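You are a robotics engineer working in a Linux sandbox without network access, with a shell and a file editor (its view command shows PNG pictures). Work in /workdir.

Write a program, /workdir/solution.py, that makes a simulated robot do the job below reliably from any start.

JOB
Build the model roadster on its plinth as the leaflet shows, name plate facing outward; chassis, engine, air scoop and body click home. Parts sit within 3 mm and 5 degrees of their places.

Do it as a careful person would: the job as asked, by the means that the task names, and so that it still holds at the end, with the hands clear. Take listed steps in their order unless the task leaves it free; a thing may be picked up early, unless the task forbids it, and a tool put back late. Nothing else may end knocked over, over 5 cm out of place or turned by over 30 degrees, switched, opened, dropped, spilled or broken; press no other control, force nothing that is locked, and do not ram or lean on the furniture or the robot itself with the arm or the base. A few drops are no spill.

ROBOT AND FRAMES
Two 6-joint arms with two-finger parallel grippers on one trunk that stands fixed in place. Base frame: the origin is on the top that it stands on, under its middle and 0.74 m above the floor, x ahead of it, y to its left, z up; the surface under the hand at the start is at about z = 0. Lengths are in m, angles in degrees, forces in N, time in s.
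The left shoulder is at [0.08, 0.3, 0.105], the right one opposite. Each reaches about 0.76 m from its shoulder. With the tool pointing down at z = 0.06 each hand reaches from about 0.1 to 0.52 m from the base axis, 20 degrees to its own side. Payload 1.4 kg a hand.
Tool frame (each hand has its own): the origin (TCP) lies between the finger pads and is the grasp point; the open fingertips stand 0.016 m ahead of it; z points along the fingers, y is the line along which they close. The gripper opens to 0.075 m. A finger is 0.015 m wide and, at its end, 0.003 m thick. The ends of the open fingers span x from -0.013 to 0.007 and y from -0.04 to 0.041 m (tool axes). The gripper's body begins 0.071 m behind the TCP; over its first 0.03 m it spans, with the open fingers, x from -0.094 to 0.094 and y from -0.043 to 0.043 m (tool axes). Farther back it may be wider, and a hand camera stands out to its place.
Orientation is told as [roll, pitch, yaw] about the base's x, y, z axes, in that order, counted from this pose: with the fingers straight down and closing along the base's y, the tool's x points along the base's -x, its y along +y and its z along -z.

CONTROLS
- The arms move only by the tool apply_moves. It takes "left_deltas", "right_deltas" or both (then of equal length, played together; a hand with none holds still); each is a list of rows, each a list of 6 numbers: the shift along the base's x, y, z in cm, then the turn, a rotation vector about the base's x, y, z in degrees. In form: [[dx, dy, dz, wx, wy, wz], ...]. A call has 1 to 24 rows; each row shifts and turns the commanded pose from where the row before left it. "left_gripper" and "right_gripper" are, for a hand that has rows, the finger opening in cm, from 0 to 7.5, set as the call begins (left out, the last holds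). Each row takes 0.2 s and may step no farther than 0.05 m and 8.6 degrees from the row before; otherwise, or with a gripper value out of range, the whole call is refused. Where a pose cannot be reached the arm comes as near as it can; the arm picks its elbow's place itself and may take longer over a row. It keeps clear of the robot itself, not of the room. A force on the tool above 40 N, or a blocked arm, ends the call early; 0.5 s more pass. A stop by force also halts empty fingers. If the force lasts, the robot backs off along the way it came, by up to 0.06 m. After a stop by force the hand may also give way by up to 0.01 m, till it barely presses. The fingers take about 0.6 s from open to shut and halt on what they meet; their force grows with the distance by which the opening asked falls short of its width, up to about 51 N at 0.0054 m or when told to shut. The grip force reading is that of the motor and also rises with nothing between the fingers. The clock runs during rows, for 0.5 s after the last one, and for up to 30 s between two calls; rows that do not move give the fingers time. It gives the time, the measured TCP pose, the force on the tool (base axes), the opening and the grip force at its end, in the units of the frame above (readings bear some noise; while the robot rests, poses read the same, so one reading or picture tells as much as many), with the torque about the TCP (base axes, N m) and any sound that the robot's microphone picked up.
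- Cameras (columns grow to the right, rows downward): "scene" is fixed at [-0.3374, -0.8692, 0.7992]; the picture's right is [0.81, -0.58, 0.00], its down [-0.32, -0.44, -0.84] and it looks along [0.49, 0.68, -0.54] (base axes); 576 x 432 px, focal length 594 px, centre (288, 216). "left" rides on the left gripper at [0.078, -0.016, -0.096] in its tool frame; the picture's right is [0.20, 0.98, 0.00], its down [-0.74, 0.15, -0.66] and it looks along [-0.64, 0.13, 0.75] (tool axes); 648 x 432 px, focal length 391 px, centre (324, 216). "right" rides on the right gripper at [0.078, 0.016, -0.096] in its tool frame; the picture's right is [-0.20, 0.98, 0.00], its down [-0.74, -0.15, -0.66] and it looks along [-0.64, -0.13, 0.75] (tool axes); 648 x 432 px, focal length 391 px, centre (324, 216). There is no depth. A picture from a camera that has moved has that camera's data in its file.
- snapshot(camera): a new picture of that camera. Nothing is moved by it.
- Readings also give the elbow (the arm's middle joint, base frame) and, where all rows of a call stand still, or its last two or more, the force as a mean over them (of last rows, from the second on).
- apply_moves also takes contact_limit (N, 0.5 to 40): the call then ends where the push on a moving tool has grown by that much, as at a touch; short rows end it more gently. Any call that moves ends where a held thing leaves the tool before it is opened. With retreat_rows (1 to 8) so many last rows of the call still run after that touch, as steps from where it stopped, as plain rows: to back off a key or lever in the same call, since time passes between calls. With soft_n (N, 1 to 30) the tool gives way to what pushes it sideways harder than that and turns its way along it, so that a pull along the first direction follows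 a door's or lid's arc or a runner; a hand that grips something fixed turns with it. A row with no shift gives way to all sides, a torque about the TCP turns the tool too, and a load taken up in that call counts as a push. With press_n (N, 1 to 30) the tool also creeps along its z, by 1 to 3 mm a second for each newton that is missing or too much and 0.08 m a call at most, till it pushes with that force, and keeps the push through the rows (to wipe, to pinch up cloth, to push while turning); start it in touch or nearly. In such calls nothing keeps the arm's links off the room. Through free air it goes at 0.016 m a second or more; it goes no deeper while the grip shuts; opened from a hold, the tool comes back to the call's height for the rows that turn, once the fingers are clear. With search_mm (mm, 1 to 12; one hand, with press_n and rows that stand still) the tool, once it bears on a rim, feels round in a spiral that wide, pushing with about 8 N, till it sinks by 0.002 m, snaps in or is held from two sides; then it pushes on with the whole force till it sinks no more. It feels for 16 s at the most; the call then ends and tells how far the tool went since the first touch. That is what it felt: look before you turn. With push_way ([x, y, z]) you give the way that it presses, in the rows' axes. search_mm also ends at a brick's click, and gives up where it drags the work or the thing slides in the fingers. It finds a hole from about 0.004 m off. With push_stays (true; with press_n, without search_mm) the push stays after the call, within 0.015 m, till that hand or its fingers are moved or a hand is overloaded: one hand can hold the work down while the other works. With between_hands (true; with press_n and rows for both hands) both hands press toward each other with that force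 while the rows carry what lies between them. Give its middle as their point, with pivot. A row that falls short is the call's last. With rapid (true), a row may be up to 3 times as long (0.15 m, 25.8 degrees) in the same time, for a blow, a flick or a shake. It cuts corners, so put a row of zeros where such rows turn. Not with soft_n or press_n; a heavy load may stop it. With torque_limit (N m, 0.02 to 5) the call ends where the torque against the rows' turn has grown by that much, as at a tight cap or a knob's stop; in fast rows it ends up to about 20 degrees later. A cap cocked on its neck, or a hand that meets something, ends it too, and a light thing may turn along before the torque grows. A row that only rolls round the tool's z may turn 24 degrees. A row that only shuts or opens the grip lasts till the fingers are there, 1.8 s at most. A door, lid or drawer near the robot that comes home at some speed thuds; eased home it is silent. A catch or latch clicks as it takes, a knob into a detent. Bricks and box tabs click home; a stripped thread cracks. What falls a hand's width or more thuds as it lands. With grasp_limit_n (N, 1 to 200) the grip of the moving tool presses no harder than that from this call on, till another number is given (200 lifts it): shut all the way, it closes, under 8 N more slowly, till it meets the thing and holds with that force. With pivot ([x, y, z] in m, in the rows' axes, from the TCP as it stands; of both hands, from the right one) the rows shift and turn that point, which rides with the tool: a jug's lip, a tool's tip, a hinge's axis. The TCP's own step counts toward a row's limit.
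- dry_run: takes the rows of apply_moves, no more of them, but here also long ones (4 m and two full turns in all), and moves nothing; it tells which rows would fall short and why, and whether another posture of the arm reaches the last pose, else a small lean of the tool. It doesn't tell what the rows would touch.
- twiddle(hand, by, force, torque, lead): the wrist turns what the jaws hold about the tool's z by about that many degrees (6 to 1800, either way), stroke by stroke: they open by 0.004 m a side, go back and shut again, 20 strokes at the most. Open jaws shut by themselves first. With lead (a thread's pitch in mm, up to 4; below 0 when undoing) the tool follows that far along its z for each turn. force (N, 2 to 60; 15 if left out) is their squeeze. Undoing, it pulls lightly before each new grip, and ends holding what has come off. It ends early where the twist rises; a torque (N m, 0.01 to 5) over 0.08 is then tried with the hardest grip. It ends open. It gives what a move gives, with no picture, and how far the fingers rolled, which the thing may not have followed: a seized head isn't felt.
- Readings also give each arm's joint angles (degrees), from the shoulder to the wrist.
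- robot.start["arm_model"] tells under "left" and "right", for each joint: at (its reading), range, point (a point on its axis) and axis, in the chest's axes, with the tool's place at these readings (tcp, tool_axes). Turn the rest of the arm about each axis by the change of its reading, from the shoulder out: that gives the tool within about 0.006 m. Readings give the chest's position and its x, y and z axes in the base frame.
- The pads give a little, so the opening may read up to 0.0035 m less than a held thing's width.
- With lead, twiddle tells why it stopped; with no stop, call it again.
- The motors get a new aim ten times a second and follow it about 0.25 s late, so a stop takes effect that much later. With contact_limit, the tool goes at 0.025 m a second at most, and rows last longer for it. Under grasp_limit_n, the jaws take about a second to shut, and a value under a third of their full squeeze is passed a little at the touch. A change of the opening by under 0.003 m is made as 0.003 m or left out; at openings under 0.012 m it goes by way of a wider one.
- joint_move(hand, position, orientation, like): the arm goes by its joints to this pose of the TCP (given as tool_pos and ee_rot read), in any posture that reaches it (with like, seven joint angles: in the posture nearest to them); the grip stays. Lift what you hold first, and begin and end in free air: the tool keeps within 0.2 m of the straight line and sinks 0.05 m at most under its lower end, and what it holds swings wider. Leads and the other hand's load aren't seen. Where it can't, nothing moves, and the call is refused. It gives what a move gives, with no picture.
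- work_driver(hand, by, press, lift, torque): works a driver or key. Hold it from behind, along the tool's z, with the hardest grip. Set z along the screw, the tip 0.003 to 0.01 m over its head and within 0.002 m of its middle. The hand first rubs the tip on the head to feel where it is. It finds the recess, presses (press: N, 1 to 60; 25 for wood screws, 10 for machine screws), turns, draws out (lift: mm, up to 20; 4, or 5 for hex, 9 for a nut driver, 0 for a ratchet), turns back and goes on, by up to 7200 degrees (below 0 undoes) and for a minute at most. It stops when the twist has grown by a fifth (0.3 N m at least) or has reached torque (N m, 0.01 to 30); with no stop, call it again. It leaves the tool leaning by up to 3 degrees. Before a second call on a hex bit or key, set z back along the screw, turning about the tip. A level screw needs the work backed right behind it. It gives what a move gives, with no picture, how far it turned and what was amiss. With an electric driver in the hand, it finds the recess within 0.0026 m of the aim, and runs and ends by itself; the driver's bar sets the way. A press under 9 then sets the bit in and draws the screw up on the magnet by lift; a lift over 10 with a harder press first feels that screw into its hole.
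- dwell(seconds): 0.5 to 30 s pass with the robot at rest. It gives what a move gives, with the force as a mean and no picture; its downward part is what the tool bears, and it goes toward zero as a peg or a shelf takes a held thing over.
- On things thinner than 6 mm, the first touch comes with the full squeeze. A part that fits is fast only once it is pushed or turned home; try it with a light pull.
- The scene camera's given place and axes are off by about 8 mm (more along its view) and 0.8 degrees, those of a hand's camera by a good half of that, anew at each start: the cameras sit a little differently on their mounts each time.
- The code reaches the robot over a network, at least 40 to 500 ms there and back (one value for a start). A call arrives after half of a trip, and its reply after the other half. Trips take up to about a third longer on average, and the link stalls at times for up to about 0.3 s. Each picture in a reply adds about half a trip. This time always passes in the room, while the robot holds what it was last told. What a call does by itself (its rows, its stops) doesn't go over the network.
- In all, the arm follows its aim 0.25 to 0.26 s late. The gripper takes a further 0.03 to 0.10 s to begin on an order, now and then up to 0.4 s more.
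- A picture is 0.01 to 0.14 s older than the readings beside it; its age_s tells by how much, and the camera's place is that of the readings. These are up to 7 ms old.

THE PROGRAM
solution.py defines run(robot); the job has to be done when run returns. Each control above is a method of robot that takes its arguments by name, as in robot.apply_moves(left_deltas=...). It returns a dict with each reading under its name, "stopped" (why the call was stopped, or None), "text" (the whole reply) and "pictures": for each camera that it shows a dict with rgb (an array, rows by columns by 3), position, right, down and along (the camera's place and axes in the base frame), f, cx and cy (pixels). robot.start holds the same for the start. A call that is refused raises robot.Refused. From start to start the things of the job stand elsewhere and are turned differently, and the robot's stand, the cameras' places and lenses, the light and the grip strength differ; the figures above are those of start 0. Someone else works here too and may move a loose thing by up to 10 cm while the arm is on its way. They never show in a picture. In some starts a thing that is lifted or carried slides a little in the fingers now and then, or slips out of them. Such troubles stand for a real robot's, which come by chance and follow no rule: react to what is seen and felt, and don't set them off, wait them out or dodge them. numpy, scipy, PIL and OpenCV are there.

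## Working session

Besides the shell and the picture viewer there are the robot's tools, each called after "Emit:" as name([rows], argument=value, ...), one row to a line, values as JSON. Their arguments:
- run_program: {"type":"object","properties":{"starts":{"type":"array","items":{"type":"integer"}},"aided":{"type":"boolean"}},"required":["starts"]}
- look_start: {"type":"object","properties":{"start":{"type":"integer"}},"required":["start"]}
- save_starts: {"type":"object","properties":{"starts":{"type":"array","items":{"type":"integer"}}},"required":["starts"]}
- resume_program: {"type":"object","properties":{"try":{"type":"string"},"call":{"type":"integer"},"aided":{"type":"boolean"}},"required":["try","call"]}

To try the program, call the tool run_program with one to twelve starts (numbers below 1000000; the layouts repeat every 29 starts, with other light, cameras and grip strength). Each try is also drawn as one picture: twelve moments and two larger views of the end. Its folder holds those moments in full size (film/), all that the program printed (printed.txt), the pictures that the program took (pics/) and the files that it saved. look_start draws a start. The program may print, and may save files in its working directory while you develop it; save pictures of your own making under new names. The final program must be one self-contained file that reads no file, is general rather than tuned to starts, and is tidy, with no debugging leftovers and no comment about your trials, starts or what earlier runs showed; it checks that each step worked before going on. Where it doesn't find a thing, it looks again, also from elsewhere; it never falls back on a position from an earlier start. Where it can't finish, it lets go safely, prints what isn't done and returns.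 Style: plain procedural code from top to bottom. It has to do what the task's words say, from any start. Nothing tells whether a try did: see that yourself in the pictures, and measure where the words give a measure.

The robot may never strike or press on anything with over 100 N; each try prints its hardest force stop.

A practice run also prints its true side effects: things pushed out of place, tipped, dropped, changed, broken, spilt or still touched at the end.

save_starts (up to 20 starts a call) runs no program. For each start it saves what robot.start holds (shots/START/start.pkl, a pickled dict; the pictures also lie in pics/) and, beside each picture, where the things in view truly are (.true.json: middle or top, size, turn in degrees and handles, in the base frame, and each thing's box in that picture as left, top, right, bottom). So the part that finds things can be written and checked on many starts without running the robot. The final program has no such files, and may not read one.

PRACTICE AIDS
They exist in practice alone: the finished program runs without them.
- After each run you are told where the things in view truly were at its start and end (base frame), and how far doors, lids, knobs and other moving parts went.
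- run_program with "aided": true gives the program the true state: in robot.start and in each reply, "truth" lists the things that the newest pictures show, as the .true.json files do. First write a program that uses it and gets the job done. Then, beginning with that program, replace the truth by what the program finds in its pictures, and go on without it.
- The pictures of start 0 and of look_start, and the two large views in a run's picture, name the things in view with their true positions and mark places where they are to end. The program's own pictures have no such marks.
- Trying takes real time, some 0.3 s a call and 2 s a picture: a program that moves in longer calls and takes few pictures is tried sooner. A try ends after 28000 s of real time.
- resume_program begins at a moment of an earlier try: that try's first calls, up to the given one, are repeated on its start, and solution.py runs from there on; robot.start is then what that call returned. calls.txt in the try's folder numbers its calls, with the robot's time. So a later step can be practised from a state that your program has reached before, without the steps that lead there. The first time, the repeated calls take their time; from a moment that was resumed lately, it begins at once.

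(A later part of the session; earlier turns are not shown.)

Emit:
run_program(starts=[1,2,4,10,12,17,18,9])

```text
start 1: the program ran to its end; ended at 1218 s after 658 calls; force stops 0; side effects: none; picture: runs/022_start1/film.png
truly, at the start (base frame, m): model plinth middle [0.222, 0.106, 0.019], turned -88.0 degrees; thin-tyred axle middle [0.246, 0.438, 0.022], turned -2.0 degrees; fat-tyred axle middle [0.241, 0.314, 0.025], turned -2.0 degrees; model radiator middle [0.337, 0.308, 0.021], turned 160.0 degrees; bucket seat middle [0.247, -0.047, 0.022], turned -79.0 degrees; bucket seat middle [0.373, -0.18, 0.014], turned 153.0 degrees; model windscreen middle [0.313, -0.086, 0.02], turned -180.0 degrees; name plate middle [0.314, -0.191, 0.019], turned -90.0 degrees; model chassis middle [0.148, 0.432, 0.019], turned -90.0 degrees; model engine middle [0.319, 0.445, 0.017], turned -92.0 degrees; air scoop middle [0.335, 0.366, 0.014], turned 57.0 degrees; roadster body middle [0.13, -0.133, 0.023], turned 28.0 degrees; chassis parts board middle [0.238, 0.375, 0.005], turned -92.0 degrees; roadster leaflet middle [0.475, 0.122, 0.133], turned -90.0 degrees; coach parts board middle [0.235, -0.141, 0.008], turned -90.0 degrees; flannel middle [0.176, 0.65, 0.016], its own corners [[0.292, 0.7, 0.001], [0.228, 0.617, 0.001], [0.098, 0.581, 0.001], [0.102, 0.731, 0.001]], 33% lying open
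truly, at the end (base frame, m): model plinth middle [0.222, 0.106, 0.019], turned -88.0 degrees; thin-tyred axle middle [0.231, 0.041, 0.03], turned -88.0 degrees; fat-tyred axle middle [0.228, 0.164, 0.033], turned -88.0 degrees; model radiator middle [0.232, 0.025, 0.057], turned -88.0 degrees; bucket seat middle [0.24, 0.136, 0.063], turned -88.0 degrees; bucket seat middle [0.217, 0.135, 0.063], turned -88.0 degrees; spare wheel middle [0.228, 0.169, 0.073], turned 139.0 degrees; model windscreen middle [0.23, 0.101, 0.073], turned -88.0 degrees; name plate middle [0.163, 0.105, 0.027], turned -89.0 degrees; model chassis middle [0.23, 0.102, 0.041], turned -88.0 degrees; model engine middle [0.231, 0.055, 0.053], turned -89.0 degrees; air scoop middle [0.231, 0.056, 0.067], turned -88.0 degrees; roadster body middle [0.229, 0.136, 0.059], turned -88.0 degrees; chassis parts board middle [0.239, 0.374, 0.005], turned -92.0 degrees; flannel middle [0.176, 0.65, 0.016], its own corners [[0.292, 0.7, 0.001], [0.228, 0.617, 0.001], [0.098, 0.581, 0.001], [0.102, 0.731, 0.001]], 33% lying open; coach parts board middle [0.237, -0.141, 0.008], turned -89.0 degrees
The roadster is built.

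start 2: the program ran to its end; ended at 1470 s after 752 calls; force stops 1, the hardest at 40 N; side effects: none; picture: runs/022_start2/film.png
truly, at the start (base frame, m): model plinth middle [0.253, 0.077, 0.019], turned 24.0 degrees; thin-tyred axle middle [0.336, 0.404, 0.022], turned 0.0 degrees; fat-tyred axle middle [0.383, 0.259, 0.025], turned -176.0 degrees; model radiator middle [0.448, 0.213, 0.015], turned -179.0 degrees; bucket seat middle [0.235, -0.055, 0.014], turned -47.0 degrees; bucket seat middle [0.31, -0.143, 0.022], turned -41.0 degrees; spare wheel middle [0.297, -0.249, 0.015], turned -80.0 degrees; model windscreen middle [0.347, -0.117, 0.02], turned -170.0 degrees; name plate middle [0.366, -0.221, 0.019], turned -80.0 degrees; model chassis middle [0.222, 0.337, 0.019], turned -69.0 degrees; model engine middle [0.425, 0.427, 0.017], turned 158.0 degrees; air scoop middle [0.388, 0.357, 0.014], turned 42.0 degrees; roadster body middle [0.229, -0.244, 0.023], turned -86.0 degrees; chassis parts board middle [0.33, 0.34, 0.005], turned -90.0 degrees; coach parts board middle [0.281, -0.186, 0.008], turned -80.0 degrees; roadster leaflet middle [0.569, 0.088, 0.133], turned -91.0 degrees
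truly, at the end (base frame, m): model plinth middle [0.252, 0.079, 0.019], turned 25.0 degrees; thin-tyred axle middle [0.308, 0.113, 0.03], turned 25.0 degrees; fat-tyred axle middle [0.196, 0.061, 0.033], turned 25.0 degrees; model radiator middle [0.323, 0.12, 0.057], turned 25.0 degrees; spare wheel middle [0.192, 0.06, 0.073], turned 178.0 degrees; name plate middle [0.277, 0.026, 0.027], turned 25.0 degrees; model chassis middle [0.253, 0.088, 0.041], turned 25.0 degrees; model engine middle [0.296, 0.108, 0.053], turned 26.0 degrees; air scoop middle [0.294, 0.107, 0.067], turned 25.0 degrees; roadster body middle [0.222, 0.073, 0.059], turned 25.0 degrees; flannel middle [0.276, 0.602, 0.017], its own corners [[0.392, 0.65, 0.001], [0.329, 0.568, 0.001], [0.199, 0.527, 0.001], [0.202, 0.681, 0.001]], 33% lying open; chassis parts board middle [0.395, 0.422, 0.005], turned -103.0 degrees; orange t-shirt middle [0.065, -0.666, 0.026], its own corners (two of the hem, then the upper outer ends) [[-0.024, -0.619, 0.002], [0.093, -0.737, 0.002], [0.112, -0.715, 0.016], [0.043, -0.592, 0.001]], the middle of its top edge [0.173, -0.73, 0.008], 20% lying open; coach parts board middle [0.281, -0.186, 0.008], turned -79.0 degrees
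The roadster is built.

start 4: the program ran to its end; ended at 1228 s after 658 calls; force stops 0; side effects: none; picture: runs/022_start4/film.png
truly, at the start (base frame, m): model plinth middle [0.338, 0.054, 0.019], turned -169.0 degrees; thin-tyred axle middle [0.386, 0.404, 0.022], turned 0.0 degrees; fat-tyred axle middle [0.384, 0.28, 0.025], turned 0.0 degrees; model radiator middle [0.305, 0.204, 0.009], turned 90.0 degrees; bucket seat middle [0.409, -0.184, 0.022], turned -11.0 degrees; spare wheel middle [0.38, -0.277, 0.015], turned -83.0 degrees; model windscreen middle [0.437, -0.149, 0.02], turned -173.0 degrees; name plate middle [0.45, -0.254, 0.019], turned -83.0 degrees; model chassis middle [0.268, 0.369, 0.018], turned 71.0 degrees; model engine middle [0.45, 0.248, 0.017], turned 114.0 degrees; air scoop middle [0.453, 0.361, 0.014], turned 14.0 degrees; roadster body middle [0.267, -0.236, 0.023], turned -107.0 degrees; chassis parts board middle [0.38, 0.34, 0.005], turned -90.0 degrees; coach parts board middle [0.367, -0.213, 0.008], turned -83.0 degrees; roadster leaflet middle [0.619, 0.082, 0.133], turned -90.0 degrees; flannel middle [0.326, 0.6, 0.016], its own corners [[0.442, 0.65, 0.001], [0.378, 0.567, 0.001], [0.248, 0.531, 0.001], [0.252, 0.681, 0.001]], 33% lying open
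truly, at the end (base frame, m): model plinth middle [0.338, 0.054, 0.019], turned -169.0 degrees; thin-tyred axle middle [0.274, 0.034, 0.03], turned 12.0 degrees; fat-tyred axle middle [0.396, 0.059, 0.033], turned -169.0 degrees; bucket seat middle [0.37, 0.041, 0.063], turned -170.0 degrees; bucket seat middle [0.366, 0.064, 0.063], turned -169.0 degrees; spare wheel middle [0.401, 0.059, 0.073], turned -160.0 degrees; model windscreen middle [0.334, 0.046, 0.073], turned -168.0 degrees; name plate middle [0.326, 0.112, 0.027], turned -169.0 degrees; model chassis middle [0.335, 0.046, 0.041], turned -168.0 degrees; model engine middle [0.289, 0.037, 0.053], turned -169.0 degrees; air scoop middle [0.29, 0.037, 0.067], turned -168.0 degrees; roadster body middle [0.368, 0.053, 0.059], turned -168.0 degrees; flannel middle [0.326, 0.6, 0.016], its own corners [[0.442, 0.65, 0.001], [0.378, 0.567, 0.001], [0.248, 0.531, 0.001], [0.252, 0.681, 0.001]], 33% lying open; chassis parts board middle [0.381, 0.344, 0.005], turned -91.0 degrees; orange t-shirt middle [0.115, -0.666, 0.026], its own corners (two of the hem, then the upper outer ends) [[0.026, -0.619, 0.002], [0.143, -0.737, 0.002], [0.162, -0.715, 0.016], [0.093, -0.592, 0.001]], the middle of its top edge [0.223, -0.73, 0.008], 20% lying open; coach parts board middle [0.37, -0.213, 0.008], turned -82.0 degrees
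The roadster is built.

start 10: the program ran to its end; ended at 593 s after 287 calls; force stops 0; side effects: none; picture: runs/022_start10/film.png
truly, at the start (base frame, m): model plinth middle [0.307, 0.066, 0.019], turned 3.0 degrees; thin-tyred axle middle [0.386, 0.404, 0.022], turned 0.0 degrees; fat-tyred axle middle [0.384, 0.28, 0.025], turned 0.0 degrees; model radiator middle [0.485, 0.242, 0.021], turned -25.0 degrees; bucket seat middle [0.385, -0.053, 0.014], turned -125.0 degrees; bucket seat middle [0.29, -0.287, 0.022], turned 172.0 degrees; spare wheel middle [0.384, -0.256, 0.015], turned -91.0 degrees; model windscreen middle [0.459, -0.137, 0.02], turned 179.0 degrees; name plate middle [0.457, -0.242, 0.019], turned -91.0 degrees; model chassis middle [0.26, 0.273, 0.018], turned 153.0 degrees; model engine middle [0.484, 0.356, 0.017], turned 75.0 degrees; air scoop middle [0.317, 0.394, 0.014], turned 105.0 degrees; roadster body middle [0.271, -0.146, 0.023], turned 125.0 degrees; chassis parts board middle [0.38, 0.34, 0.005], turned -90.0 degrees; coach parts board middle [0.38, -0.191, 0.008], turned -91.0 degrees; roadster leaflet middle [0.621, 0.053, 0.133], turned -90.0 degrees
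truly, at the end (base frame, m): model plinth middle [0.307, 0.066, 0.019], turned 3.0 degrees; thin-tyred axle middle [0.373, 0.077, 0.03], turned 3.0 degrees; fat-tyred axle middle [0.247, 0.069, 0.033], turned 3.0 degrees; model radiator middle [0.485, 0.242, 0.021], turned -25.0 degrees; bucket seat middle [0.385, -0.053, 0.014], turned -125.0 degrees; bucket seat middle [0.29, -0.287, 0.022], turned 172.0 degrees; model windscreen middle [0.459, -0.137, 0.02], turned 179.0 degrees; model chassis middle [0.167, 0.203, 0.013], turned -151.0 degrees; model engine middle [0.485, 0.356, 0.017], turned 75.0 degrees; air scoop middle [0.317, 0.394, 0.014], turned 105.0 degrees; roadster body middle [0.271, -0.146, 0.023], turned 125.0 degrees; flannel middle [0.326, 0.6, 0.016], its own corners [[0.442, 0.65, 0.001], [0.378, 0.567, 0.001], [0.248, 0.531, 0.001], [0.252, 0.681, 0.001]], 33% lying open; chassis parts board middle [0.38, 0.34, 0.005], turned -90.0 degrees; orange t-shirt middle [0.115, -0.666, 0.026], its own corners (two of the hem, then the upper outer ends) [[0.026, -0.619, 0.002], [0.143, -0.737, 0.002], [0.162, -0.715, 0.016], [0.093, -0.592, 0.001]], the middle of its top edge [0.223, -0.73, 0.008], 20% lying open; coach parts board middle [0.38, -0.191, 0.008], turned -91.0 degrees
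Not done: chassis, engine, radiator, air scoop, seat, seat, body, spare wheel, windscreen, name plate

start 12: the program ran to its end; ended at 1368 s after 608 calls; force stops 0; side effects: none; picture: runs/022_start12/film.png
truly, at the start (base frame, m): model plinth middle [0.316, 0.032, 0.019], turned 174.0 degrees; thin-tyred axle middle [0.341, 0.353, 0.022], turned -2.0 degrees; fat-tyred axle middle [0.335, 0.229, 0.025], turned -2.0 degrees; model radiator middle [0.249, 0.19, 0.021], turned -137.0 degrees; bucket seat middle [0.335, -0.161, 0.022], turned -90.0 degrees; bucket seat middle [0.423, -0.133, 0.022], turned -178.0 degrees; spare wheel middle [0.335, -0.305, 0.015], turned -90.0 degrees; model windscreen middle [0.408, -0.185, 0.02], turned 180.0 degrees; name plate middle [0.408, -0.29, 0.019], turned -90.0 degrees; model chassis middle [0.259, 0.33, 0.019], turned 71.0 degrees; model engine middle [0.401, 0.331, 0.017], turned -125.0 degrees; air scoop middle [0.46, 0.251, 0.007], turned 87.0 degrees; roadster body middle [0.246, -0.242, 0.023], turned 167.0 degrees; chassis parts board middle [0.333, 0.29, 0.005], turned -92.0 degrees; coach parts board middle [0.33, -0.24, 0.008], turned -90.0 degrees; flannel middle [0.276, 0.55, 0.016], its own corners [[0.392, 0.6, 0.001], [0.328, 0.517, 0.001], [0.198, 0.481, 0.001], [0.202, 0.631, 0.001]], 33% lying open
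truly, at the end (base frame, m): model plinth middle [0.316, 0.032, 0.019], turned 174.0 degrees; thin-tyred axle middle [0.249, 0.032, 0.03], turned -6.0 degrees; fat-tyred axle middle [0.373, 0.02, 0.033], turned -6.0 degrees; model radiator middle [0.234, 0.032, 0.057], turned 174.0 degrees; bucket seat middle [0.346, 0.032, 0.063], turned 174.0 degrees; bucket seat middle [0.343, 0.009, 0.063], turned 174.0 degrees; spare wheel middle [0.377, 0.018, 0.073], turned -37.0 degrees; model windscreen middle [0.31, 0.025, 0.073], turned 175.0 degrees; model chassis middle [0.311, 0.025, 0.041], turned 174.0 degrees; model engine middle [0.264, 0.029, 0.053], turned 176.0 degrees; air scoop middle [0.265, 0.029, 0.067], turned 173.0 degrees; roadster body middle [0.345, 0.021, 0.059], turned 174.0 degrees; flannel middle [0.276, 0.55, 0.016], its own corners [[0.392, 0.6, 0.001], [0.328, 0.517, 0.001], [0.198, 0.481, 0.001], [0.202, 0.631, 0.001]], 33% lying open; chassis parts board middle [0.332, 0.29, 0.005], turned -92.0 degrees; coach parts board middle [0.331, -0.24, 0.008], turned -90.0 degrees; orange t-shirt middle [0.065, -0.716, 0.026], its own corners (two of the hem, then the upper outer ends) [[-0.024, -0.669, 0.002], [0.093, -0.787, 0.002], [0.112, -0.765, 0.016], [0.043, -0.642, 0.001]], the middle of its top edge [0.173, -0.78, 0.008], 20% lying open
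The roadster is built.

start 17: the program ran to its end; ended at 591 s after 336 calls; force stops 0; side effects: none; picture: runs/022_start17/film.png
truly, at the start (base frame, m): model plinth middle [0.223, 0.097, 0.019], turned 171.0 degrees; thin-tyred axle middle [0.297, 0.414, 0.022], turned 98.0 degrees; fat-tyred axle middle [0.284, 0.28, 0.025], turned 0.0 degrees; model radiator middle [0.354, 0.227, 0.021], turned 157.0 degrees; bucket seat middle [0.332, -0.055, 0.016], turned -120.0 degrees; bucket seat middle [0.145, -0.267, 0.014], turned -7.0 degrees; spare wheel middle [0.286, -0.259, 0.015], turned -91.0 degrees; model windscreen middle [0.361, -0.14, 0.02], turned 179.0 degrees; name plate middle [0.359, -0.245, 0.019], turned -91.0 degrees; model chassis middle [0.21, 0.336, 0.019], turned -90.0 degrees; model engine middle [0.374, 0.356, 0.017], turned 19.0 degrees; air scoop middle [0.408, 0.295, 0.007], turned -119.0 degrees; roadster body middle [0.17, -0.085, 0.022], turned 157.0 degrees; chassis parts board middle [0.28, 0.34, 0.005], turned -90.0 degrees; coach parts board middle [0.282, -0.194, 0.008], turned -91.0 degrees; roadster leaflet middle [0.517, 0.058, 0.133], turned -91.0 degrees
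truly, at the end (base frame, m): model plinth middle [0.223, 0.097, 0.019], turned 171.0 degrees; thin-tyred axle middle [0.157, 0.103, 0.03], turned -9.0 degrees; fat-tyred axle middle [0.278, 0.082, 0.033], turned -9.0 degrees; model radiator middle [0.141, 0.103, 0.057], turned 171.0 degrees; bucket seat middle [0.332, -0.055, 0.016], turned -120.0 degrees; bucket seat middle [0.145, -0.267, 0.014], turned -7.0 degrees; spare wheel middle [0.286, -0.259, 0.015], turned -91.0 degrees; model windscreen middle [0.361, -0.14, 0.02], turned 179.0 degrees; name plate middle [0.359, -0.245, 0.019], turned -91.0 degrees; model chassis middle [0.218, 0.091, 0.041], turned 171.0 degrees; model engine middle [0.171, 0.098, 0.053], turned 170.0 degrees; air scoop middle [0.408, 0.295, 0.007], turned -119.0 degrees; roadster body middle [0.17, -0.085, 0.022], turned 157.0 degrees; flannel middle [0.226, 0.6, 0.016], its own corners [[0.342, 0.65, 0.001], [0.278, 0.567, 0.001], [0.148, 0.531, 0.001], [0.152, 0.681, 0.001]], 33% lying open; chassis parts board middle [0.28, 0.34, 0.005], turned -90.0 degrees; coach parts board middle [0.282, -0.194, 0.008], turned -91.0 degrees
Not done: air scoop, seat, seat, body, spare wheel, windscreen, name plate

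start 18: the program ran to its end; ended at 1616 s after 846 calls; force stops 0; side effects: none; picture: runs/022_start18/film.png
truly, at the start (base frame, m): model plinth middle [0.364, 0.084, 0.019], turned -164.0 degrees; thin-tyred axle middle [0.386, 0.404, 0.022], turned 0.0 degrees; fat-tyred axle middle [0.384, 0.28, 0.025], turned 0.0 degrees; model radiator middle [0.511, 0.263, 0.006], turned 12.0 degrees; bucket seat middle [0.473, -0.234, 0.022], turned 18.0 degrees; spare wheel middle [0.377, -0.276, 0.015], turned -78.0 degrees; model windscreen middle [0.424, -0.143, 0.02], turned -168.0 degrees; name plate middle [0.445, -0.246, 0.019], turned -78.0 degrees; model chassis middle [0.31, 0.336, 0.019], turned -90.0 degrees; model engine middle [0.495, 0.405, 0.016], turned -162.0 degrees; air scoop middle [0.262, 0.378, 0.008], turned 86.0 degrees; roadster body middle [0.291, -0.236, 0.023], turned -83.0 degrees; chassis parts board middle [0.38, 0.34, 0.005], turned -90.0 degrees; coach parts board middle [0.359, -0.213, 0.008], turned -78.0 degrees; flannel middle [0.326, 0.6, 0.016], its own corners [[0.442, 0.65, 0.001], [0.378, 0.567, 0.001], [0.248, 0.531, 0.001], [0.252, 0.681, 0.001]], 33% lying open; roadster leaflet middle [0.616, 0.039, 0.133], turned -89.0 degrees
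truly, at the end (base frame, m): model plinth middle [0.364, 0.084, 0.019], turned -164.0 degrees; thin-tyred axle middle [0.303, 0.057, 0.03], turned 16.0 degrees; fat-tyred axle middle [0.422, 0.092, 0.033], turned -164.0 degrees; model radiator middle [0.511, 0.263, 0.006], turned 12.0 degrees; bucket seat middle [0.395, -0.098, 0.022], turned 26.0 degrees; bucket seat middle [0.473, -0.234, 0.022], turned 18.0 degrees; spare wheel middle [0.377, -0.276, 0.015], turned -78.0 degrees; model windscreen middle [0.424, -0.143, 0.02], turned -168.0 degrees; name plate middle [0.445, -0.246, 0.019], turned -78.0 degrees; model chassis middle [0.362, 0.075, 0.041], turned -164.0 degrees; model engine middle [0.317, 0.062, 0.053], turned -164.0 degrees; air scoop middle [0.262, 0.378, 0.008], turned 87.0 degrees; roadster body middle [0.291, -0.236, 0.023], turned -83.0 degrees; flannel middle [0.326, 0.6, 0.016], its own corners [[0.442, 0.65, 0.001], [0.378, 0.567, 0.001], [0.247, 0.531, 0.001], [0.252, 0.681, 0.001]], 33% lying open; chassis parts board middle [0.379, 0.34, 0.005], turned -90.0 degrees; orange t-shirt middle [0.115, -0.666, 0.026], its own corners (two of the hem, then the upper outer ends) [[0.026, -0.619, 0.002], [0.143, -0.737, 0.002], [0.162, -0.715, 0.016], [0.093, -0.592, 0.001]], the middle of its top edge [0.223, -0.73, 0.008], 20% lying open
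Not done: radiator, air scoop, seat, seat, body, spare wheel, windscreen, name plate

start 9: the program ran to its end; ended at 1994 s after 970 calls; force stops 0; side effects: none; picture: runs/022_start9/film.png
truly, at the start (base frame, m): model plinth middle [0.365, 0.007, 0.019], turned 166.0 degrees; thin-tyred axle middle [0.386, 0.304, 0.022], turned 0.0 degrees; fat-tyred axle middle [0.384, 0.18, 0.025], turned 0.0 degrees; model radiator middle [0.475, 0.152, 0.021], turned -74.0 degrees; bucket seat middle [0.408, -0.175, 0.019], turned 11.0 degrees; bucket seat middle [0.495, -0.224, 0.022], turned 129.0 degrees; spare wheel middle [0.395, -0.365, 0.015], turned -92.0 degrees; model windscreen middle [0.472, -0.247, 0.02], turned 178.0 degrees; name plate middle [0.469, -0.352, 0.019], turned -92.0 degrees; model chassis middle [0.265, 0.304, 0.018], turned -141.0 degrees; model engine middle [0.482, 0.33, 0.017], turned -5.0 degrees; air scoop middle [0.302, 0.167, 0.014], turned 142.0 degrees; roadster body middle [0.297, -0.27, 0.023], turned -179.0 degrees; coach parts board middle [0.393, -0.3, 0.008], turned -92.0 degrees; chassis parts board middle [0.38, 0.24, 0.005], turned -90.0 degrees; flannel middle [0.326, 0.5, 0.016], its own corners [[0.442, 0.55, 0.001], [0.378, 0.467, 0.001], [0.248, 0.431, 0.001], [0.252, 0.581, 0.001]], 33% lying open
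truly, at the end (base frame, m): model plinth middle [0.362, 0.002, 0.019], turned 170.0 degrees; thin-tyred axle middle [0.296, 0.012, 0.03], turned -11.0 degrees; fat-tyred axle middle [0.417, -0.015, 0.033], turned -10.0 degrees; model radiator middle [0.281, 0.009, 0.057], turned 170.0 degrees; bucket seat middle [0.391, 0.001, 0.063], turned 170.0 degrees; bucket seat middle [0.387, -0.022, 0.063], turned 169.0 degrees; spare wheel middle [0.422, -0.016, 0.073], turned -17.0 degrees; model windscreen middle [0.478, -0.246, 0.015], turned 0.0 degrees; name plate middle [0.471, -0.352, 0.019], turned -92.0 degrees; model chassis middle [0.356, -0.005, 0.041], turned 170.0 degrees; model engine middle [0.31, 0.004, 0.053], turned 169.0 degrees; air scoop middle [0.311, 0.003, 0.067], turned 170.0 degrees; roadster body middle [0.39, -0.011, 0.059], turned 170.0 degrees; flannel middle [0.326, 0.5, 0.016], its own corners [[0.442, 0.55, 0.001], [0.378, 0.467, 0.001], [0.248, 0.431, 0.001], [0.252, 0.581, 0.001]], 33% lying open; coach parts board middle [0.393, -0.299, 0.008], turned -92.0 degrees; chassis parts board middle [0.377, 0.242, 0.005], turned -91.0 degrees
```

```bash
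cd /workdir; sort -k2 -n /tmp/mem.log | tail -1; sort -k4 -n /tmp/mem.log | tail -1; python sm.py 022
```

```text
23:56:06 1709 33 236320
00:16:49 1177 21 248924
022_start1 rear@74:Si[L6 0/0]gvc fron@107:i[L6 0/0]gvc chas@174:i[L~50 7/7]gi[L50 0/0]gv* engi@212:i[L35 0/0]gv* radi@248:i[L11 0/0]gvc air @285:ii[L14 2/0]gv* seat@323:i[L7 0/0]gvwc seat@431:i[R~20 0/0]gi[L~10 52/37]gi[L7 29/59]gv{430 ["left hand out of reach, approached as far as the arm can: row 3 (row 3: the arm would meet the robot's bo}c body@484:ccci[L58 0/0]gv* spar@562:i[L30 15/15]gvccci[L30 5/14]gvc wind@602:i[L4 10/7]gvwwc name@643:i[R4 7/7]gvc cccccc END 657c 153p 229s
022_start10 rear@69:Si[L6 0/0]gvc fron@103:i[L6 0/0]gvc i[L~50 3/0]gi[L50 0/0]{148 ["left hand out of reach, approached as far as the arm can: row 3 (row 3: the arm would meet the robot's bo}i[L50 0/0]{166 ["left hand out of reach, approached as far as the arm can: row 3 (row 3: the arm would meet the robot's bo}i[L50 0/0]{182 ["left hand out of reach, approached as far as the arm can: row 3 (row 3: the arm would meet the robot's bo}i[L50 0/0]{199 ["left hand out of reach, approached as far as the arm can: row 3 (row 3: the arm would meet the robot's bo}i[L50 0/0]{217 ["left hand out of reach, approached as far as the arm can: row 3 (row 3: the arm would meet the robot's bo}i[L50 0/0]{234 ["left hand out of reach, approached as far as the arm can: row 3 (row 3: the arm would meet the robot's bo}i[L50 0/0]{250 ["left hand out of reach, approached as far as the arm can: row 3 (row 3: the arm would meet the robot's bo}i[L50 0/0]{266 ["left hand out of reach, approached as far as the arm can: row 3 (row 3: the arm would meet the robot's bo}i[L50 0/0]{283 ["left hand out of reach, approached as far as the arm can: row 3 (row 3: the arm would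 meet the robot's bo} END 286c 74p 50s
022_start12 rear@72:Si[L6 5/15]gvc fron@111:i[L6 2/0]gvc chas@146:i[L50 0/0]gv* engi@182:i[L36 0/0]gvww* radi@220:i[L30 0/1]gvwc air @344:ii[none]Si[L~15 7/7]gii[R22 30/60]gvw* seat@385:i[R7 15/14]gvc seat@426:i[L7 29/30]gvc body@478:cccci[R58 7/7]gv* spar@518:i[R30 14/14]gvwwcc wind@556:i[R4 6/8]gvc name@591:i[R4 15/14]gvc ccccccc END 607c 155p 148s
022_start17 rear@75:Si[L6 6/0]gvc fron@109:i[L6 1/0]gvc chas@154:i[L50 0/0]gvw* engi@192:i[L35 0/1]gv* radi@229:i[L30 0/0]gvc iSSS END 335c 103p 56s
022_start18 rear@75:Si[L6 1/14]gvc fron@109:i[L6 2/0]gvc chas@149:i[L50 0/0]gv* engi@395:i[L36 4/15]gvvwwvwvvvwvwvvvwwSi[L36 8/22]gvww* ii[none]Si[none]Sii[none]Si[none]Sii[none]Si[none]Si[none]Si[none]Sii[none]Si[none]S END 845c 270p 209s
022_start2 rear@72:Si[L6 2/0]gvc fron@104:i[L6 0/0]gvc chas@141:i[L50 0/0]gv* engi@178:i[L36 0/0]gv* radi@219:i[L11 0/0]gvwwc air @402:ii[L14 0/0]i[L14 0/0]i[L14 0/0]ii[L~22 0/0]gii[L22 37/52]gvww{320 ["left hand out of reach, approached as far as the arm can: row 2 (row 2: the arm would meet the robot's bo}{321 ["left hand out of reach, approached as far as the arm can: row 1 (row 1: the arm would meet the robot's bo}{322 ["left hand out of reach, approached as far as the arm can: row 1 (row 1: the arm would meet the robot's bo}{328 ['stops so far: 1, the hardest at 40 N', 'stopped in row 20 (left hand): the force on the tool passed its l}{329 ['stops so far: 1, the hardest at 40 N'] None}{330 ['stops so far: 1, the hardest at 40 N'] None}{331 ['stops so far: 1, the hardest at 40 N'] None}{332 ['stops so far: 1, the hardest at 40 N'] None}{333 ['stops so far: 1, the hardest at 40 N'] None}{334 ['stops so far: 1, the hardest at 40 N'] None}{336 ['stops so far: 1, the hardest at 40 N'] None}{338 ['stops so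 far: 1, the hardest at 40 N'] None}{340 ['stops so far: 1, the hardest at 40 N'] None}{342 ['stops so far: 1, the hardest at 40 N'] None}{344 ['stops so far: 1, the hardest at 40 N'] None}{346 ['stops so far: 1, the hardest at 40 N'] None}{348 ['stops so far: 1, the hardest at 40 N'] None}{350 ['stops so far: 1, the hardest at 40 N'] None}{351 ['stops so far: 1, the hardest at 40 N'] None}{353 ['stops so far: 1, the hardest at 40 N'] None}{355 ['stops so far: 1, the hardest at 40 N'] None}{357 ['stops so far: 1, the hardest at 40 N'] None}{359 ['stops so far: 1, the hardest at 40 N'] None}{361 ['stops so far: 1, the hardest at 40 N'] None}{362 ['stops so far: 1, the hardest at 40 N'] None}{364 ['stops so far: 1, the hardest at 40 N'] None}S{366 ['stops so far: 1, the hardest at 40 N'] None}{367 ['stops so far: 1, the hardest at 40 N'] None}{369 ['stops so far: 1, the hardest at 40 N'] None}{371 ['stops so far: 1, the hardest at 40 N'] None}{372 ['stops so far: 1, the hardest at 40 N'] None}i[L22 37/52]{374 ['stops so far: 1, the hardest at 40 N'] None}{376 ['stops so far: 1, the hardest at 40 N'] None}{377 ['stops so far: 1, the hardest at 40 N'] None}{378 ['stops so far: 1, the hardest at 40 N'] None}{379 ['stops so far: 1, the hardest at 40 N'] None}{380 ['stops so far: 1, the hardest at 40 N'] None}{381 ['stops so far: 1, the hardest at 40 N'] None}g{382 ['stops so far: 1, the hardest at 40 N'] None}{383 ['stops so far: 1, the hardest at 40 N'] None}{385 ['stops so far: 1, the hardest at 40 N'] None}{386 ['stops so far: 1, the hardest at 40 N'] None}{387 ['stops so far: 1, the hardest at 40 N'] None}{389 ['stops so far: 1, the hardest at 40 N'] None}{391 ['stops so far: 1, the hardest at 40 N'] None}v{392 ['stops so far: 1, the hardest at 40 N'] None}{393 ['stops so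 far: 1, the hardest at 40 N'] None}{394 ['stops so far: 1, the hardest at 40 N'] None}{395 ['stops so far: 1, the hardest at 40 N'] None}{396 ['stops so far: 1, the hardest at 40 N'] None}{397 ['heard: snap', 'stops so far: 1, the hardest at 40 N'] None}{398 ['stops so far: 1, the hardest at 40 N'] None}{399 ['stops so far: 1, the hardest at 40 N'] None}{400 ['stops so far: 1, the hardest at 40 N'] None}{401 ['stops so far: 1, the hardest at 40 N'] None}{402 ['stops so far: 1, the hardest at 40 N'] None} seat@510:{403 ['stops so far: 1, the hardest at 40 N'] None}{405 ['stops so far: 1, the hardest at 40 N'] None}{406 ['stops so far: 1, the hardest at 40 N'] None}{408 ['stops so far: 1, the hardest at 40 N'] None}{409 ['stops so far: 1, the hardest at 40 N'] None}{410 ['stops so far: 1, the hardest at 40 N'] None}i[R~20 0/0]{412 ['stops so far: 1, the hardest at 40 N'] None}{413 ['stops so far: 1, the hardest at 40 N'] None}{414 ['stops so far: 1, the hardest at 40 N'] None}{415 ['stops so far: 1, the hardest at 40 N'] None}{417 ['stops so far: 1, the hardest at 40 N'] None}{418 ['stops so far: 1, the hardest at 40 N'] None}{419 ['stops so far: 1, the hardest at 40 N'] None}{420 ['stops so far: 1, the hardest at 40 N'] None}{421 ['stops so far: 1, the hardest at 40 N'] None}g{422 ['stops so far: 1, the hardest at 40 N'] None}{423 ['stops so far: 1, the hardest at 40 N'] None}{425 ['stops so far: 1, the hardest at 40 N'] None}{427 ['stops so far: 1, the hardest at 40 N'] None}{428 ['stops so far: 1, the hardest at 40 N'] None}{429 ['stops so far: 1, the hardest at 40 N'] None}{430 ['stops so far: 1, the hardest at 40 N'] None}{431 ['stops so far: 1, the hardest at 40 N'] None}{432 ['stops so far: 1, the hardest at 40 N'] None}{433 ['stops so far: 1, the hardest at 40 N']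 None}{435 ['stops so far: 1, the hardest at 40 N'] None}{436 ['stops so far: 1, the hardest at 40 N'] None}{438 ['stops so far: 1, the hardest at 40 N'] None}{439 ['stops so far: 1, the hardest at 40 N'] None}{440 ['stops so far: 1, the hardest at 40 N'] None}i[L~20 52/37]{442 ['stops so far: 1, the hardest at 40 N'] None}{443 ['stops so far: 1, the hardest at 40 N'] None}{444 ['stops so far: 1, the hardest at 40 N'] None}{445 ['stops so far: 1, the hardest at 40 N'] None}{447 ['stops so far: 1, the hardest at 40 N'] None}{448 ['stops so far: 1, the hardest at 40 N'] None}{449 ['stops so far: 1, the hardest at 40 N'] None}{450 ['stops so far: 1, the hardest at 40 N'] None}{451 ['stops so far: 1, the hardest at 40 N'] None}{452 ['stops so far: 1, the hardest at 40 N'] None}g{453 ['stops so far: 1, the hardest at 40 N'] None}{454 ['stops so far: 1, the hardest at 40 N'] None}{456 ['stops so far: 1, the hardest at 40 N'] None}{457 ['stops so far: 1, the hardest at 40 N'] None}{458 ['stops so far: 1, the hardest at 40 N'] None}{460 ['stops so far: 1, the hardest at 40 N'] None}{461 ['stops so far: 1, the hardest at 40 N'] None}{462 ['stops so far: 1, the hardest at 40 N'] None}{463 ['stops so far: 1, the hardest at 40 N'] None}{464 ['stops so far: 1, the hardest at 40 N'] None}{465 ['stops so far: 1, the hardest at 40 N'] None}{466 ['stops so far: 1, the hardest at 40 N'] None}{467 ['stops so far: 1, the hardest at 40 N'] None}{468 ['stops so far: 1, the hardest at 40 N'] None}{469 ['stops so far: 1, the hardest at 40 N'] None}{471 ['stops so far: 1, the hardest at 40 N'] None}{472 ['stops so far: 1, the hardest at 40 N'] None}{473 ['stops so far: 1, the hardest at 40 N'] None}{475 ['stops so far: 1, the hardest at 40 N'] None}{476 ['stops so far: 1, the hardest at 40 N'] None}{477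 ['stops so far: 1, the hardest at 40 N'] None}i[R7 14/15]{479 ['stops so far: 1, the hardest at 40 N'] None}{481 ['stops so far: 1, the hardest at 40 N'] None}{482 ['stops so far: 1, the hardest at 40 N'] None}{483 ['stops so far: 1, the hardest at 40 N'] None}{484 ['stops so far: 1, the hardest at 40 N'] None}{485 ['stops so far: 1, the hardest at 40 N'] None}g{486 ['stops so far: 1, the hardest at 40 N'] None}{487 ['stops so far: 1, the hardest at 40 N'] None}{489 ['stops so far: 1, the hardest at 40 N'] None}{490 ['stops so far: 1, the hardest at 40 N'] None}{492 ['stops so far: 1, the hardest at 40 N'] None}{494 ['stops so far: 1, the hardest at 40 N'] None}{496 ['stops so far: 1, the hardest at 40 N'] None}{497 ['stops so far: 1, the hardest at 40 N'] None}{499 ['stops so far: 1, the hardest at 40 N'] None}{500 ['stops so far: 1, the hardest at 40 N'] None}v{501 ['stops so far: 1, the hardest at 40 N'] None}{502 ['stops so far: 1, the hardest at 40 N'] None}{503 ['stops so far: 1, the hardest at 40 N'] None}w{504 ['stops so far: 1, the hardest at 40 N'] None}{505 ['stops so far: 1, the hardest at 40 N'] None}{506 ['stops so far: 1, the hardest at 40 N'] None}{507 ['stops so far: 1, the hardest at 40 N'] None}{508 ['stops so far: 1, the hardest at 40 N'] None}{509 ['stops so far: 1, the hardest at 40 N'] None}c seat@553:{511 ['stops so far: 1, the hardest at 40 N'] None}{512 ['stops so far: 1, the hardest at 40 N'] None}{514 ['stops so far: 1, the hardest at 40 N'] None}{516 ['stops so far: 1, the hardest at 40 N'] None}i[L7 0/0]{518 ['stops so far: 1, the hardest at 40 N'] None}{520 ['stops so far: 1, the hardest at 40 N'] None}{521 ['stops so far: 1, the hardest at 40 N'] None}{522 ['stops so far: 1, the hardest at 40 N'] None}{523 ['stops so far: 1, the hardest at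 40 N'] None}{524 ['stops so far: 1, the hardest at 40 N'] None}{525 ['stops so far: 1, the hardest at 40 N'] None}g{526 ['stops so far: 1, the hardest at 40 N'] None}{527 ['stops so far: 1, the hardest at 40 N'] None}{529 ['stops so far: 1, the hardest at 40 N'] None}{530 ['stops so far: 1, the hardest at 40 N'] None}{531 ['stops so far: 1, the hardest at 40 N'] None}{533 ['stops so far: 1, the hardest at 40 N'] None}{534 ['stops so far: 1, the hardest at 40 N'] None}{536 ['stops so far: 1, the hardest at 40 N'] None}{537 ['stops so far: 1, the hardest at 40 N'] None}{539 ['stops so far: 1, the hardest at 40 N'] None}{541 ['stops so far: 1, the hardest at 40 N'] None}{542 ['stops so far: 1, the hardest at 40 N'] None}v{543 ['stops so far: 1, the hardest at 40 N'] None}{544 ['stops so far: 1, the hardest at 40 N'] None}{545 ['stops so far: 1, the hardest at 40 N'] None}w{546 ['stops so far: 1, the hardest at 40 N'] None}w{547 ['stops so far: 1, the hardest at 40 N'] None}{548 ['stops so far: 1, the hardest at 40 N'] None}{549 ['stops so far: 1, the hardest at 40 N'] None}{550 ['stops so far: 1, the hardest at 40 N'] None}{551 ['stops so far: 1, the hardest at 40 N'] None}{552 ['stops so far: 1, the hardest at 40 N'] None}c body@622:{554 ['stops so far: 1, the hardest at 40 N'] None}c{556 ['stops so far: 1, the hardest at 40 N'] None}c{558 ['stops so far: 1, the hardest at 40 N'] None}{559 ['stops so far: 1, the hardest at 40 N'] None}c{561 ['stops so far: 1, the hardest at 40 N'] None}c{563 ['stops so far: 1, the hardest at 40 N'] None}{565 ['stops so far: 1, the hardest at 40 N'] None}{566 ['stops so far: 1, the hardest at 40 N'] None}{567 ['stops so far: 1, the hardest at 40 N'] None}{569 ['stops so far: 1, the hardest at 40 N'] None}{570 ['stops so far: 1, the hardest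 at 40 N'] None}{571 ['stops so far: 1, the hardest at 40 N'] None}i[R58 7/7]{573 ['stops so far: 1, the hardest at 40 N'] None}{574 ['stops so far: 1, the hardest at 40 N'] None}{576 ['stops so far: 1, the hardest at 40 N'] None}{577 ['stops so far: 1, the hardest at 40 N'] None}{578 ['stops so far: 1, the hardest at 40 N'] None}{579 ['stops so far: 1, the hardest at 40 N'] None}g{580 ['stops so far: 1, the hardest at 40 N'] None}{581 ['stops so far: 1, the hardest at 40 N'] None}{583 ['stops so far: 1, the hardest at 40 N'] None}{584 ['stops so far: 1, the hardest at 40 N'] None}{586 ['stops so far: 1, the hardest at 40 N'] None}{588 ['stops so far: 1, the hardest at 40 N'] None}{590 ['stops so far: 1, the hardest at 40 N'] None}{592 ['stops so far: 1, the hardest at 40 N'] None}{593 ['stops so far: 1, the hardest at 40 N'] None}{594 ['stops so far: 1, the hardest at 40 N'] None}v{595 ['stops so far: 1, the hardest at 40 N'] None}{596 ['stops so far: 1, the hardest at 40 N'] None}{597 ['stops so far: 1, the hardest at 40 N'] None}{598 ['stops so far: 1, the hardest at 40 N'] None}{599 ['stops so far: 1, the hardest at 40 N'] None}{600 ['stops so far: 1, the hardest at 40 N'] None}{601 ['stops so far: 1, the hardest at 40 N'] None}{602 ['stops so far: 1, the hardest at 40 N'] None}{603 ['stops so far: 1, the hardest at 40 N'] None}{604 ['stops so far: 1, the hardest at 40 N'] None}{605 ['stops so far: 1, the hardest at 40 N'] None}{607 ['stops so far: 1, the hardest at 40 N'] None}{608 ['stops so far: 1, the hardest at 40 N'] None}{609 ['stops so far: 1, the hardest at 40 N'] None}v{610 ['stops so far: 1, the hardest at 40 N'] None}{611 ['stops so far: 1, the hardest at 40 N'] None}{612 ['stops so far: 1, the hardest at 40 N'] None}w{613 ['stops so far: 1, the hardest at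 40 N'] None}w{614 ['stops so far: 1, the hardest at 40 N'] None}{615 ['stops so far: 1, the hardest at 40 N'] None}{616 ['stops so far: 1, the hardest at 40 N'] None}{617 ['heard: snap', 'stops so far: 1, the hardest at 40 N'] None}{618 ['stops so far: 1, the hardest at 40 N'] None}{619 ['stops so far: 1, the hardest at 40 N'] None}{620 ['stops so far: 1, the hardest at 40 N'] None}{621 ['stops so far: 1, the hardest at 40 N'] None}{622 ['stops so far: 1, the hardest at 40 N'] None} spar@660:{623 ['stops so far: 1, the hardest at 40 N'] None}{625 ['stops so far: 1, the hardest at 40 N'] None}{627 ['stops so far: 1, the hardest at 40 N'] None}{628 ['stops so far: 1, the hardest at 40 N'] None}{629 ['stops so far: 1, the hardest at 40 N'] None}i[R30 5/7]{631 ['stops so far: 1, the hardest at 40 N'] None}{632 ['stops so far: 1, the hardest at 40 N'] None}{633 ['stops so far: 1, the hardest at 40 N'] None}{635 ['stops so far: 1, the hardest at 40 N'] None}{636 ['stops so far: 1, the hardest at 40 N'] None}{637 ['stops so far: 1, the hardest at 40 N'] None}{638 ['stops so far: 1, the hardest at 40 N'] None}{639 ['stops so far: 1, the hardest at 40 N'] None}g{640 ['stops so far: 1, the hardest at 40 N'] None}{641 ['stops so far: 1, the hardest at 40 N'] None}{643 ['stops so far: 1, the hardest at 40 N'] None}{644 ['stops so far: 1, the hardest at 40 N'] None}{645 ['stops so far: 1, the hardest at 40 N'] None}{646 ['stops so far: 1, the hardest at 40 N'] None}{648 ['stops so far: 1, the hardest at 40 N'] None}{650 ['stops so far: 1, the hardest at 40 N'] None}v{651 ['stops so far: 1, the hardest at 40 N'] None}{652 ['stops so far: 1, the hardest at 40 N'] None}{653 ['stops so far: 1, the hardest at 40 N'] None}w{654 ['stops so far: 1, the hardest at 40 N'] None}{655 ['stops so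 far: 1, the hardest at 40 N'] None}{656 ['stops so far: 1, the hardest at 40 N'] None}{657 ['stops so far: 1, the hardest at 40 N'] None}{658 ['stops so far: 1, the hardest at 40 N'] None}{659 ['stops so far: 1, the hardest at 40 N'] None}c wind@699:{661 ['stops so far: 1, the hardest at 40 N'] None}{663 ['stops so far: 1, the hardest at 40 N'] None}{664 ['stops so far: 1, the hardest at 40 N'] None}{666 ['stops so far: 1, the hardest at 40 N'] None}{667 ['stops so far: 1, the hardest at 40 N'] None}i[L4 15/15]{669 ['stops so far: 1, the hardest at 40 N'] None}{670 ['stops so far: 1, the hardest at 40 N'] None}{672 ['stops so far: 1, the hardest at 40 N'] None}{673 ['stops so far: 1, the hardest at 40 N'] None}{674 ['stops so far: 1, the hardest at 40 N'] None}{675 ['stops so far: 1, the hardest at 40 N'] None}{676 ['stops so far: 1, the hardest at 40 N'] None}{677 ['stops so far: 1, the hardest at 40 N'] None}{678 ['stops so far: 1, the hardest at 40 N'] None}{679 ['stops so far: 1, the hardest at 40 N'] None}{680 ['stops so far: 1, the hardest at 40 N'] None}g{681 ['stops so far: 1, the hardest at 40 N'] None}{682 ['stops so far: 1, the hardest at 40 N'] None}{684 ['stops so far: 1, the hardest at 40 N'] None}{686 ['stops so far: 1, the hardest at 40 N'] None}{688 ['stops so far: 1, the hardest at 40 N'] None}{689 ['stops so far: 1, the hardest at 40 N'] None}{690 ['stops so far: 1, the hardest at 40 N'] None}v{691 ['stops so far: 1, the hardest at 40 N'] None}{692 ['stops so far: 1, the hardest at 40 N'] None}{693 ['stops so far: 1, the hardest at 40 N'] None}{694 ['stops so far: 1, the hardest at 40 N'] None}{695 ['stops so far: 1, the hardest at 40 N'] None}{696 ['stops so far: 1, the hardest at 40 N'] None}{697 ['stops so far: 1, the hardest at 40 N'] None}{698 ['stops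 so far: 1, the hardest at 40 N'] None}c name@738:{700 ['stops so far: 1, the hardest at 40 N'] None}{701 ['stops so far: 1, the hardest at 40 N'] None}{703 ['stops so far: 1, the hardest at 40 N'] None}{704 ['stops so far: 1, the hardest at 40 N'] None}{705 ['stops so far: 1, the hardest at 40 N'] None}{707 ['stops so far: 1, the hardest at 40 N'] None}{708 ['stops so far: 1, the hardest at 40 N'] None}{709 ['stops so far: 1, the hardest at 40 N'] None}i[R4 7/7]{711 ['stops so far: 1, the hardest at 40 N'] None}{712 ['stops so far: 1, the hardest at 40 N'] None}{714 ['stops so far: 1, the hardest at 40 N'] None}{715 ['stops so far: 1, the hardest at 40 N'] None}{716 ['stops so far: 1, the hardest at 40 N'] None}{717 ['stops so far: 1, the hardest at 40 N'] None}g{718 ['stops so far: 1, the hardest at 40 N'] None}{719 ['stops so far: 1, the hardest at 40 N'] None}{721 ['stops so far: 1, the hardest at 40 N'] None}{722 ['stops so far: 1, the hardest at 40 N'] None}{724 ['stops so far: 1, the hardest at 40 N'] None}{726 ['stops so far: 1, the hardest at 40 N'] None}{727 ['stops so far: 1, the hardest at 40 N'] None}{728 ['stops so far: 1, the hardest at 40 N'] None}v{729 ['stops so far: 1, the hardest at 40 N'] None}{730 ['stops so far: 1, the hardest at 40 N'] None}{731 ['stops so far: 1, the hardest at 40 N'] None}w{732 ['stops so far: 1, the hardest at 40 N'] None}{733 ['stops so far: 1, the hardest at 40 N'] None}{734 ['stops so far: 1, the hardest at 40 N'] None}{735 ['stops so far: 1, the hardest at 40 N'] None}{736 ['stops so far: 1, the hardest at 40 N'] None}{737 ['stops so far: 1, the hardest at 40 N'] None}c {739 ['stops so far: 1, the hardest at 40 N'] None}c{741 ['stops so far: 1, the hardest at 40 N'] None}c{743 ['stops so far: 1, the hardest at 40 N'] None}c{745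 ['stops so far: 1, the hardest at 40 N'] None}c{747 ['stops so far: 1, the hardest at 40 N'] None}c{749 ['stops so far: 1, the hardest at 40 N'] None}c{751 ['stops so far: 1, the hardest at 40 N'] None} END 751c 183p 196s
022_start4 rear@77:Si[L6 1/14]gvc fron@112:i[L6 0/0]gvc chas@153:i[L50 14/15]gv* engi@195:i[L36 7/7]gvw* radi@290:i[L~30 5/9]gi[L~30 37/52]gi[R30 7/7]gvc air @332:ii[L22 7/7]gvww* seat@403:i[R~7 0/0]gi[L7 30/60]gvc seat@473:i[R~7 0/0]gi[R7 22/22]gvc body@527:ccci[R58 14/15]gv* spar@560:i[R30 22/22]gvc wind@597:i[R4 14/15]gvwc name@639:i[R4 14/14]gvwc ccccccc END 657c 150p 163s
022_start9 rear@75:Si[L6 3/15]gvc fron@112:i[L6 2/0]gvc chas@150:i[L50 10/7]gv* engi@189:i[L35 0/0]gv* radi@228:i[L11 8/7]gvc air @265:i[L14 7/7]gv* seat@341:i[R~7 5/14]gi[R7 15/14]gvwc seat@388:i[R7 15/14]gvwc body@439:ccci[R58 15/14]gv* spar@482:i[R30 14/15]gvwcc i[R4 15/15]gvwwwvwwwvwwwvwwwvwwwvwwwvwwwvwwwvwwwvwwwSii[none]Sii[none]Sii[none]Sii[none]Si[none]Si[none]SiCAPPED END 969c 281p 227s
```

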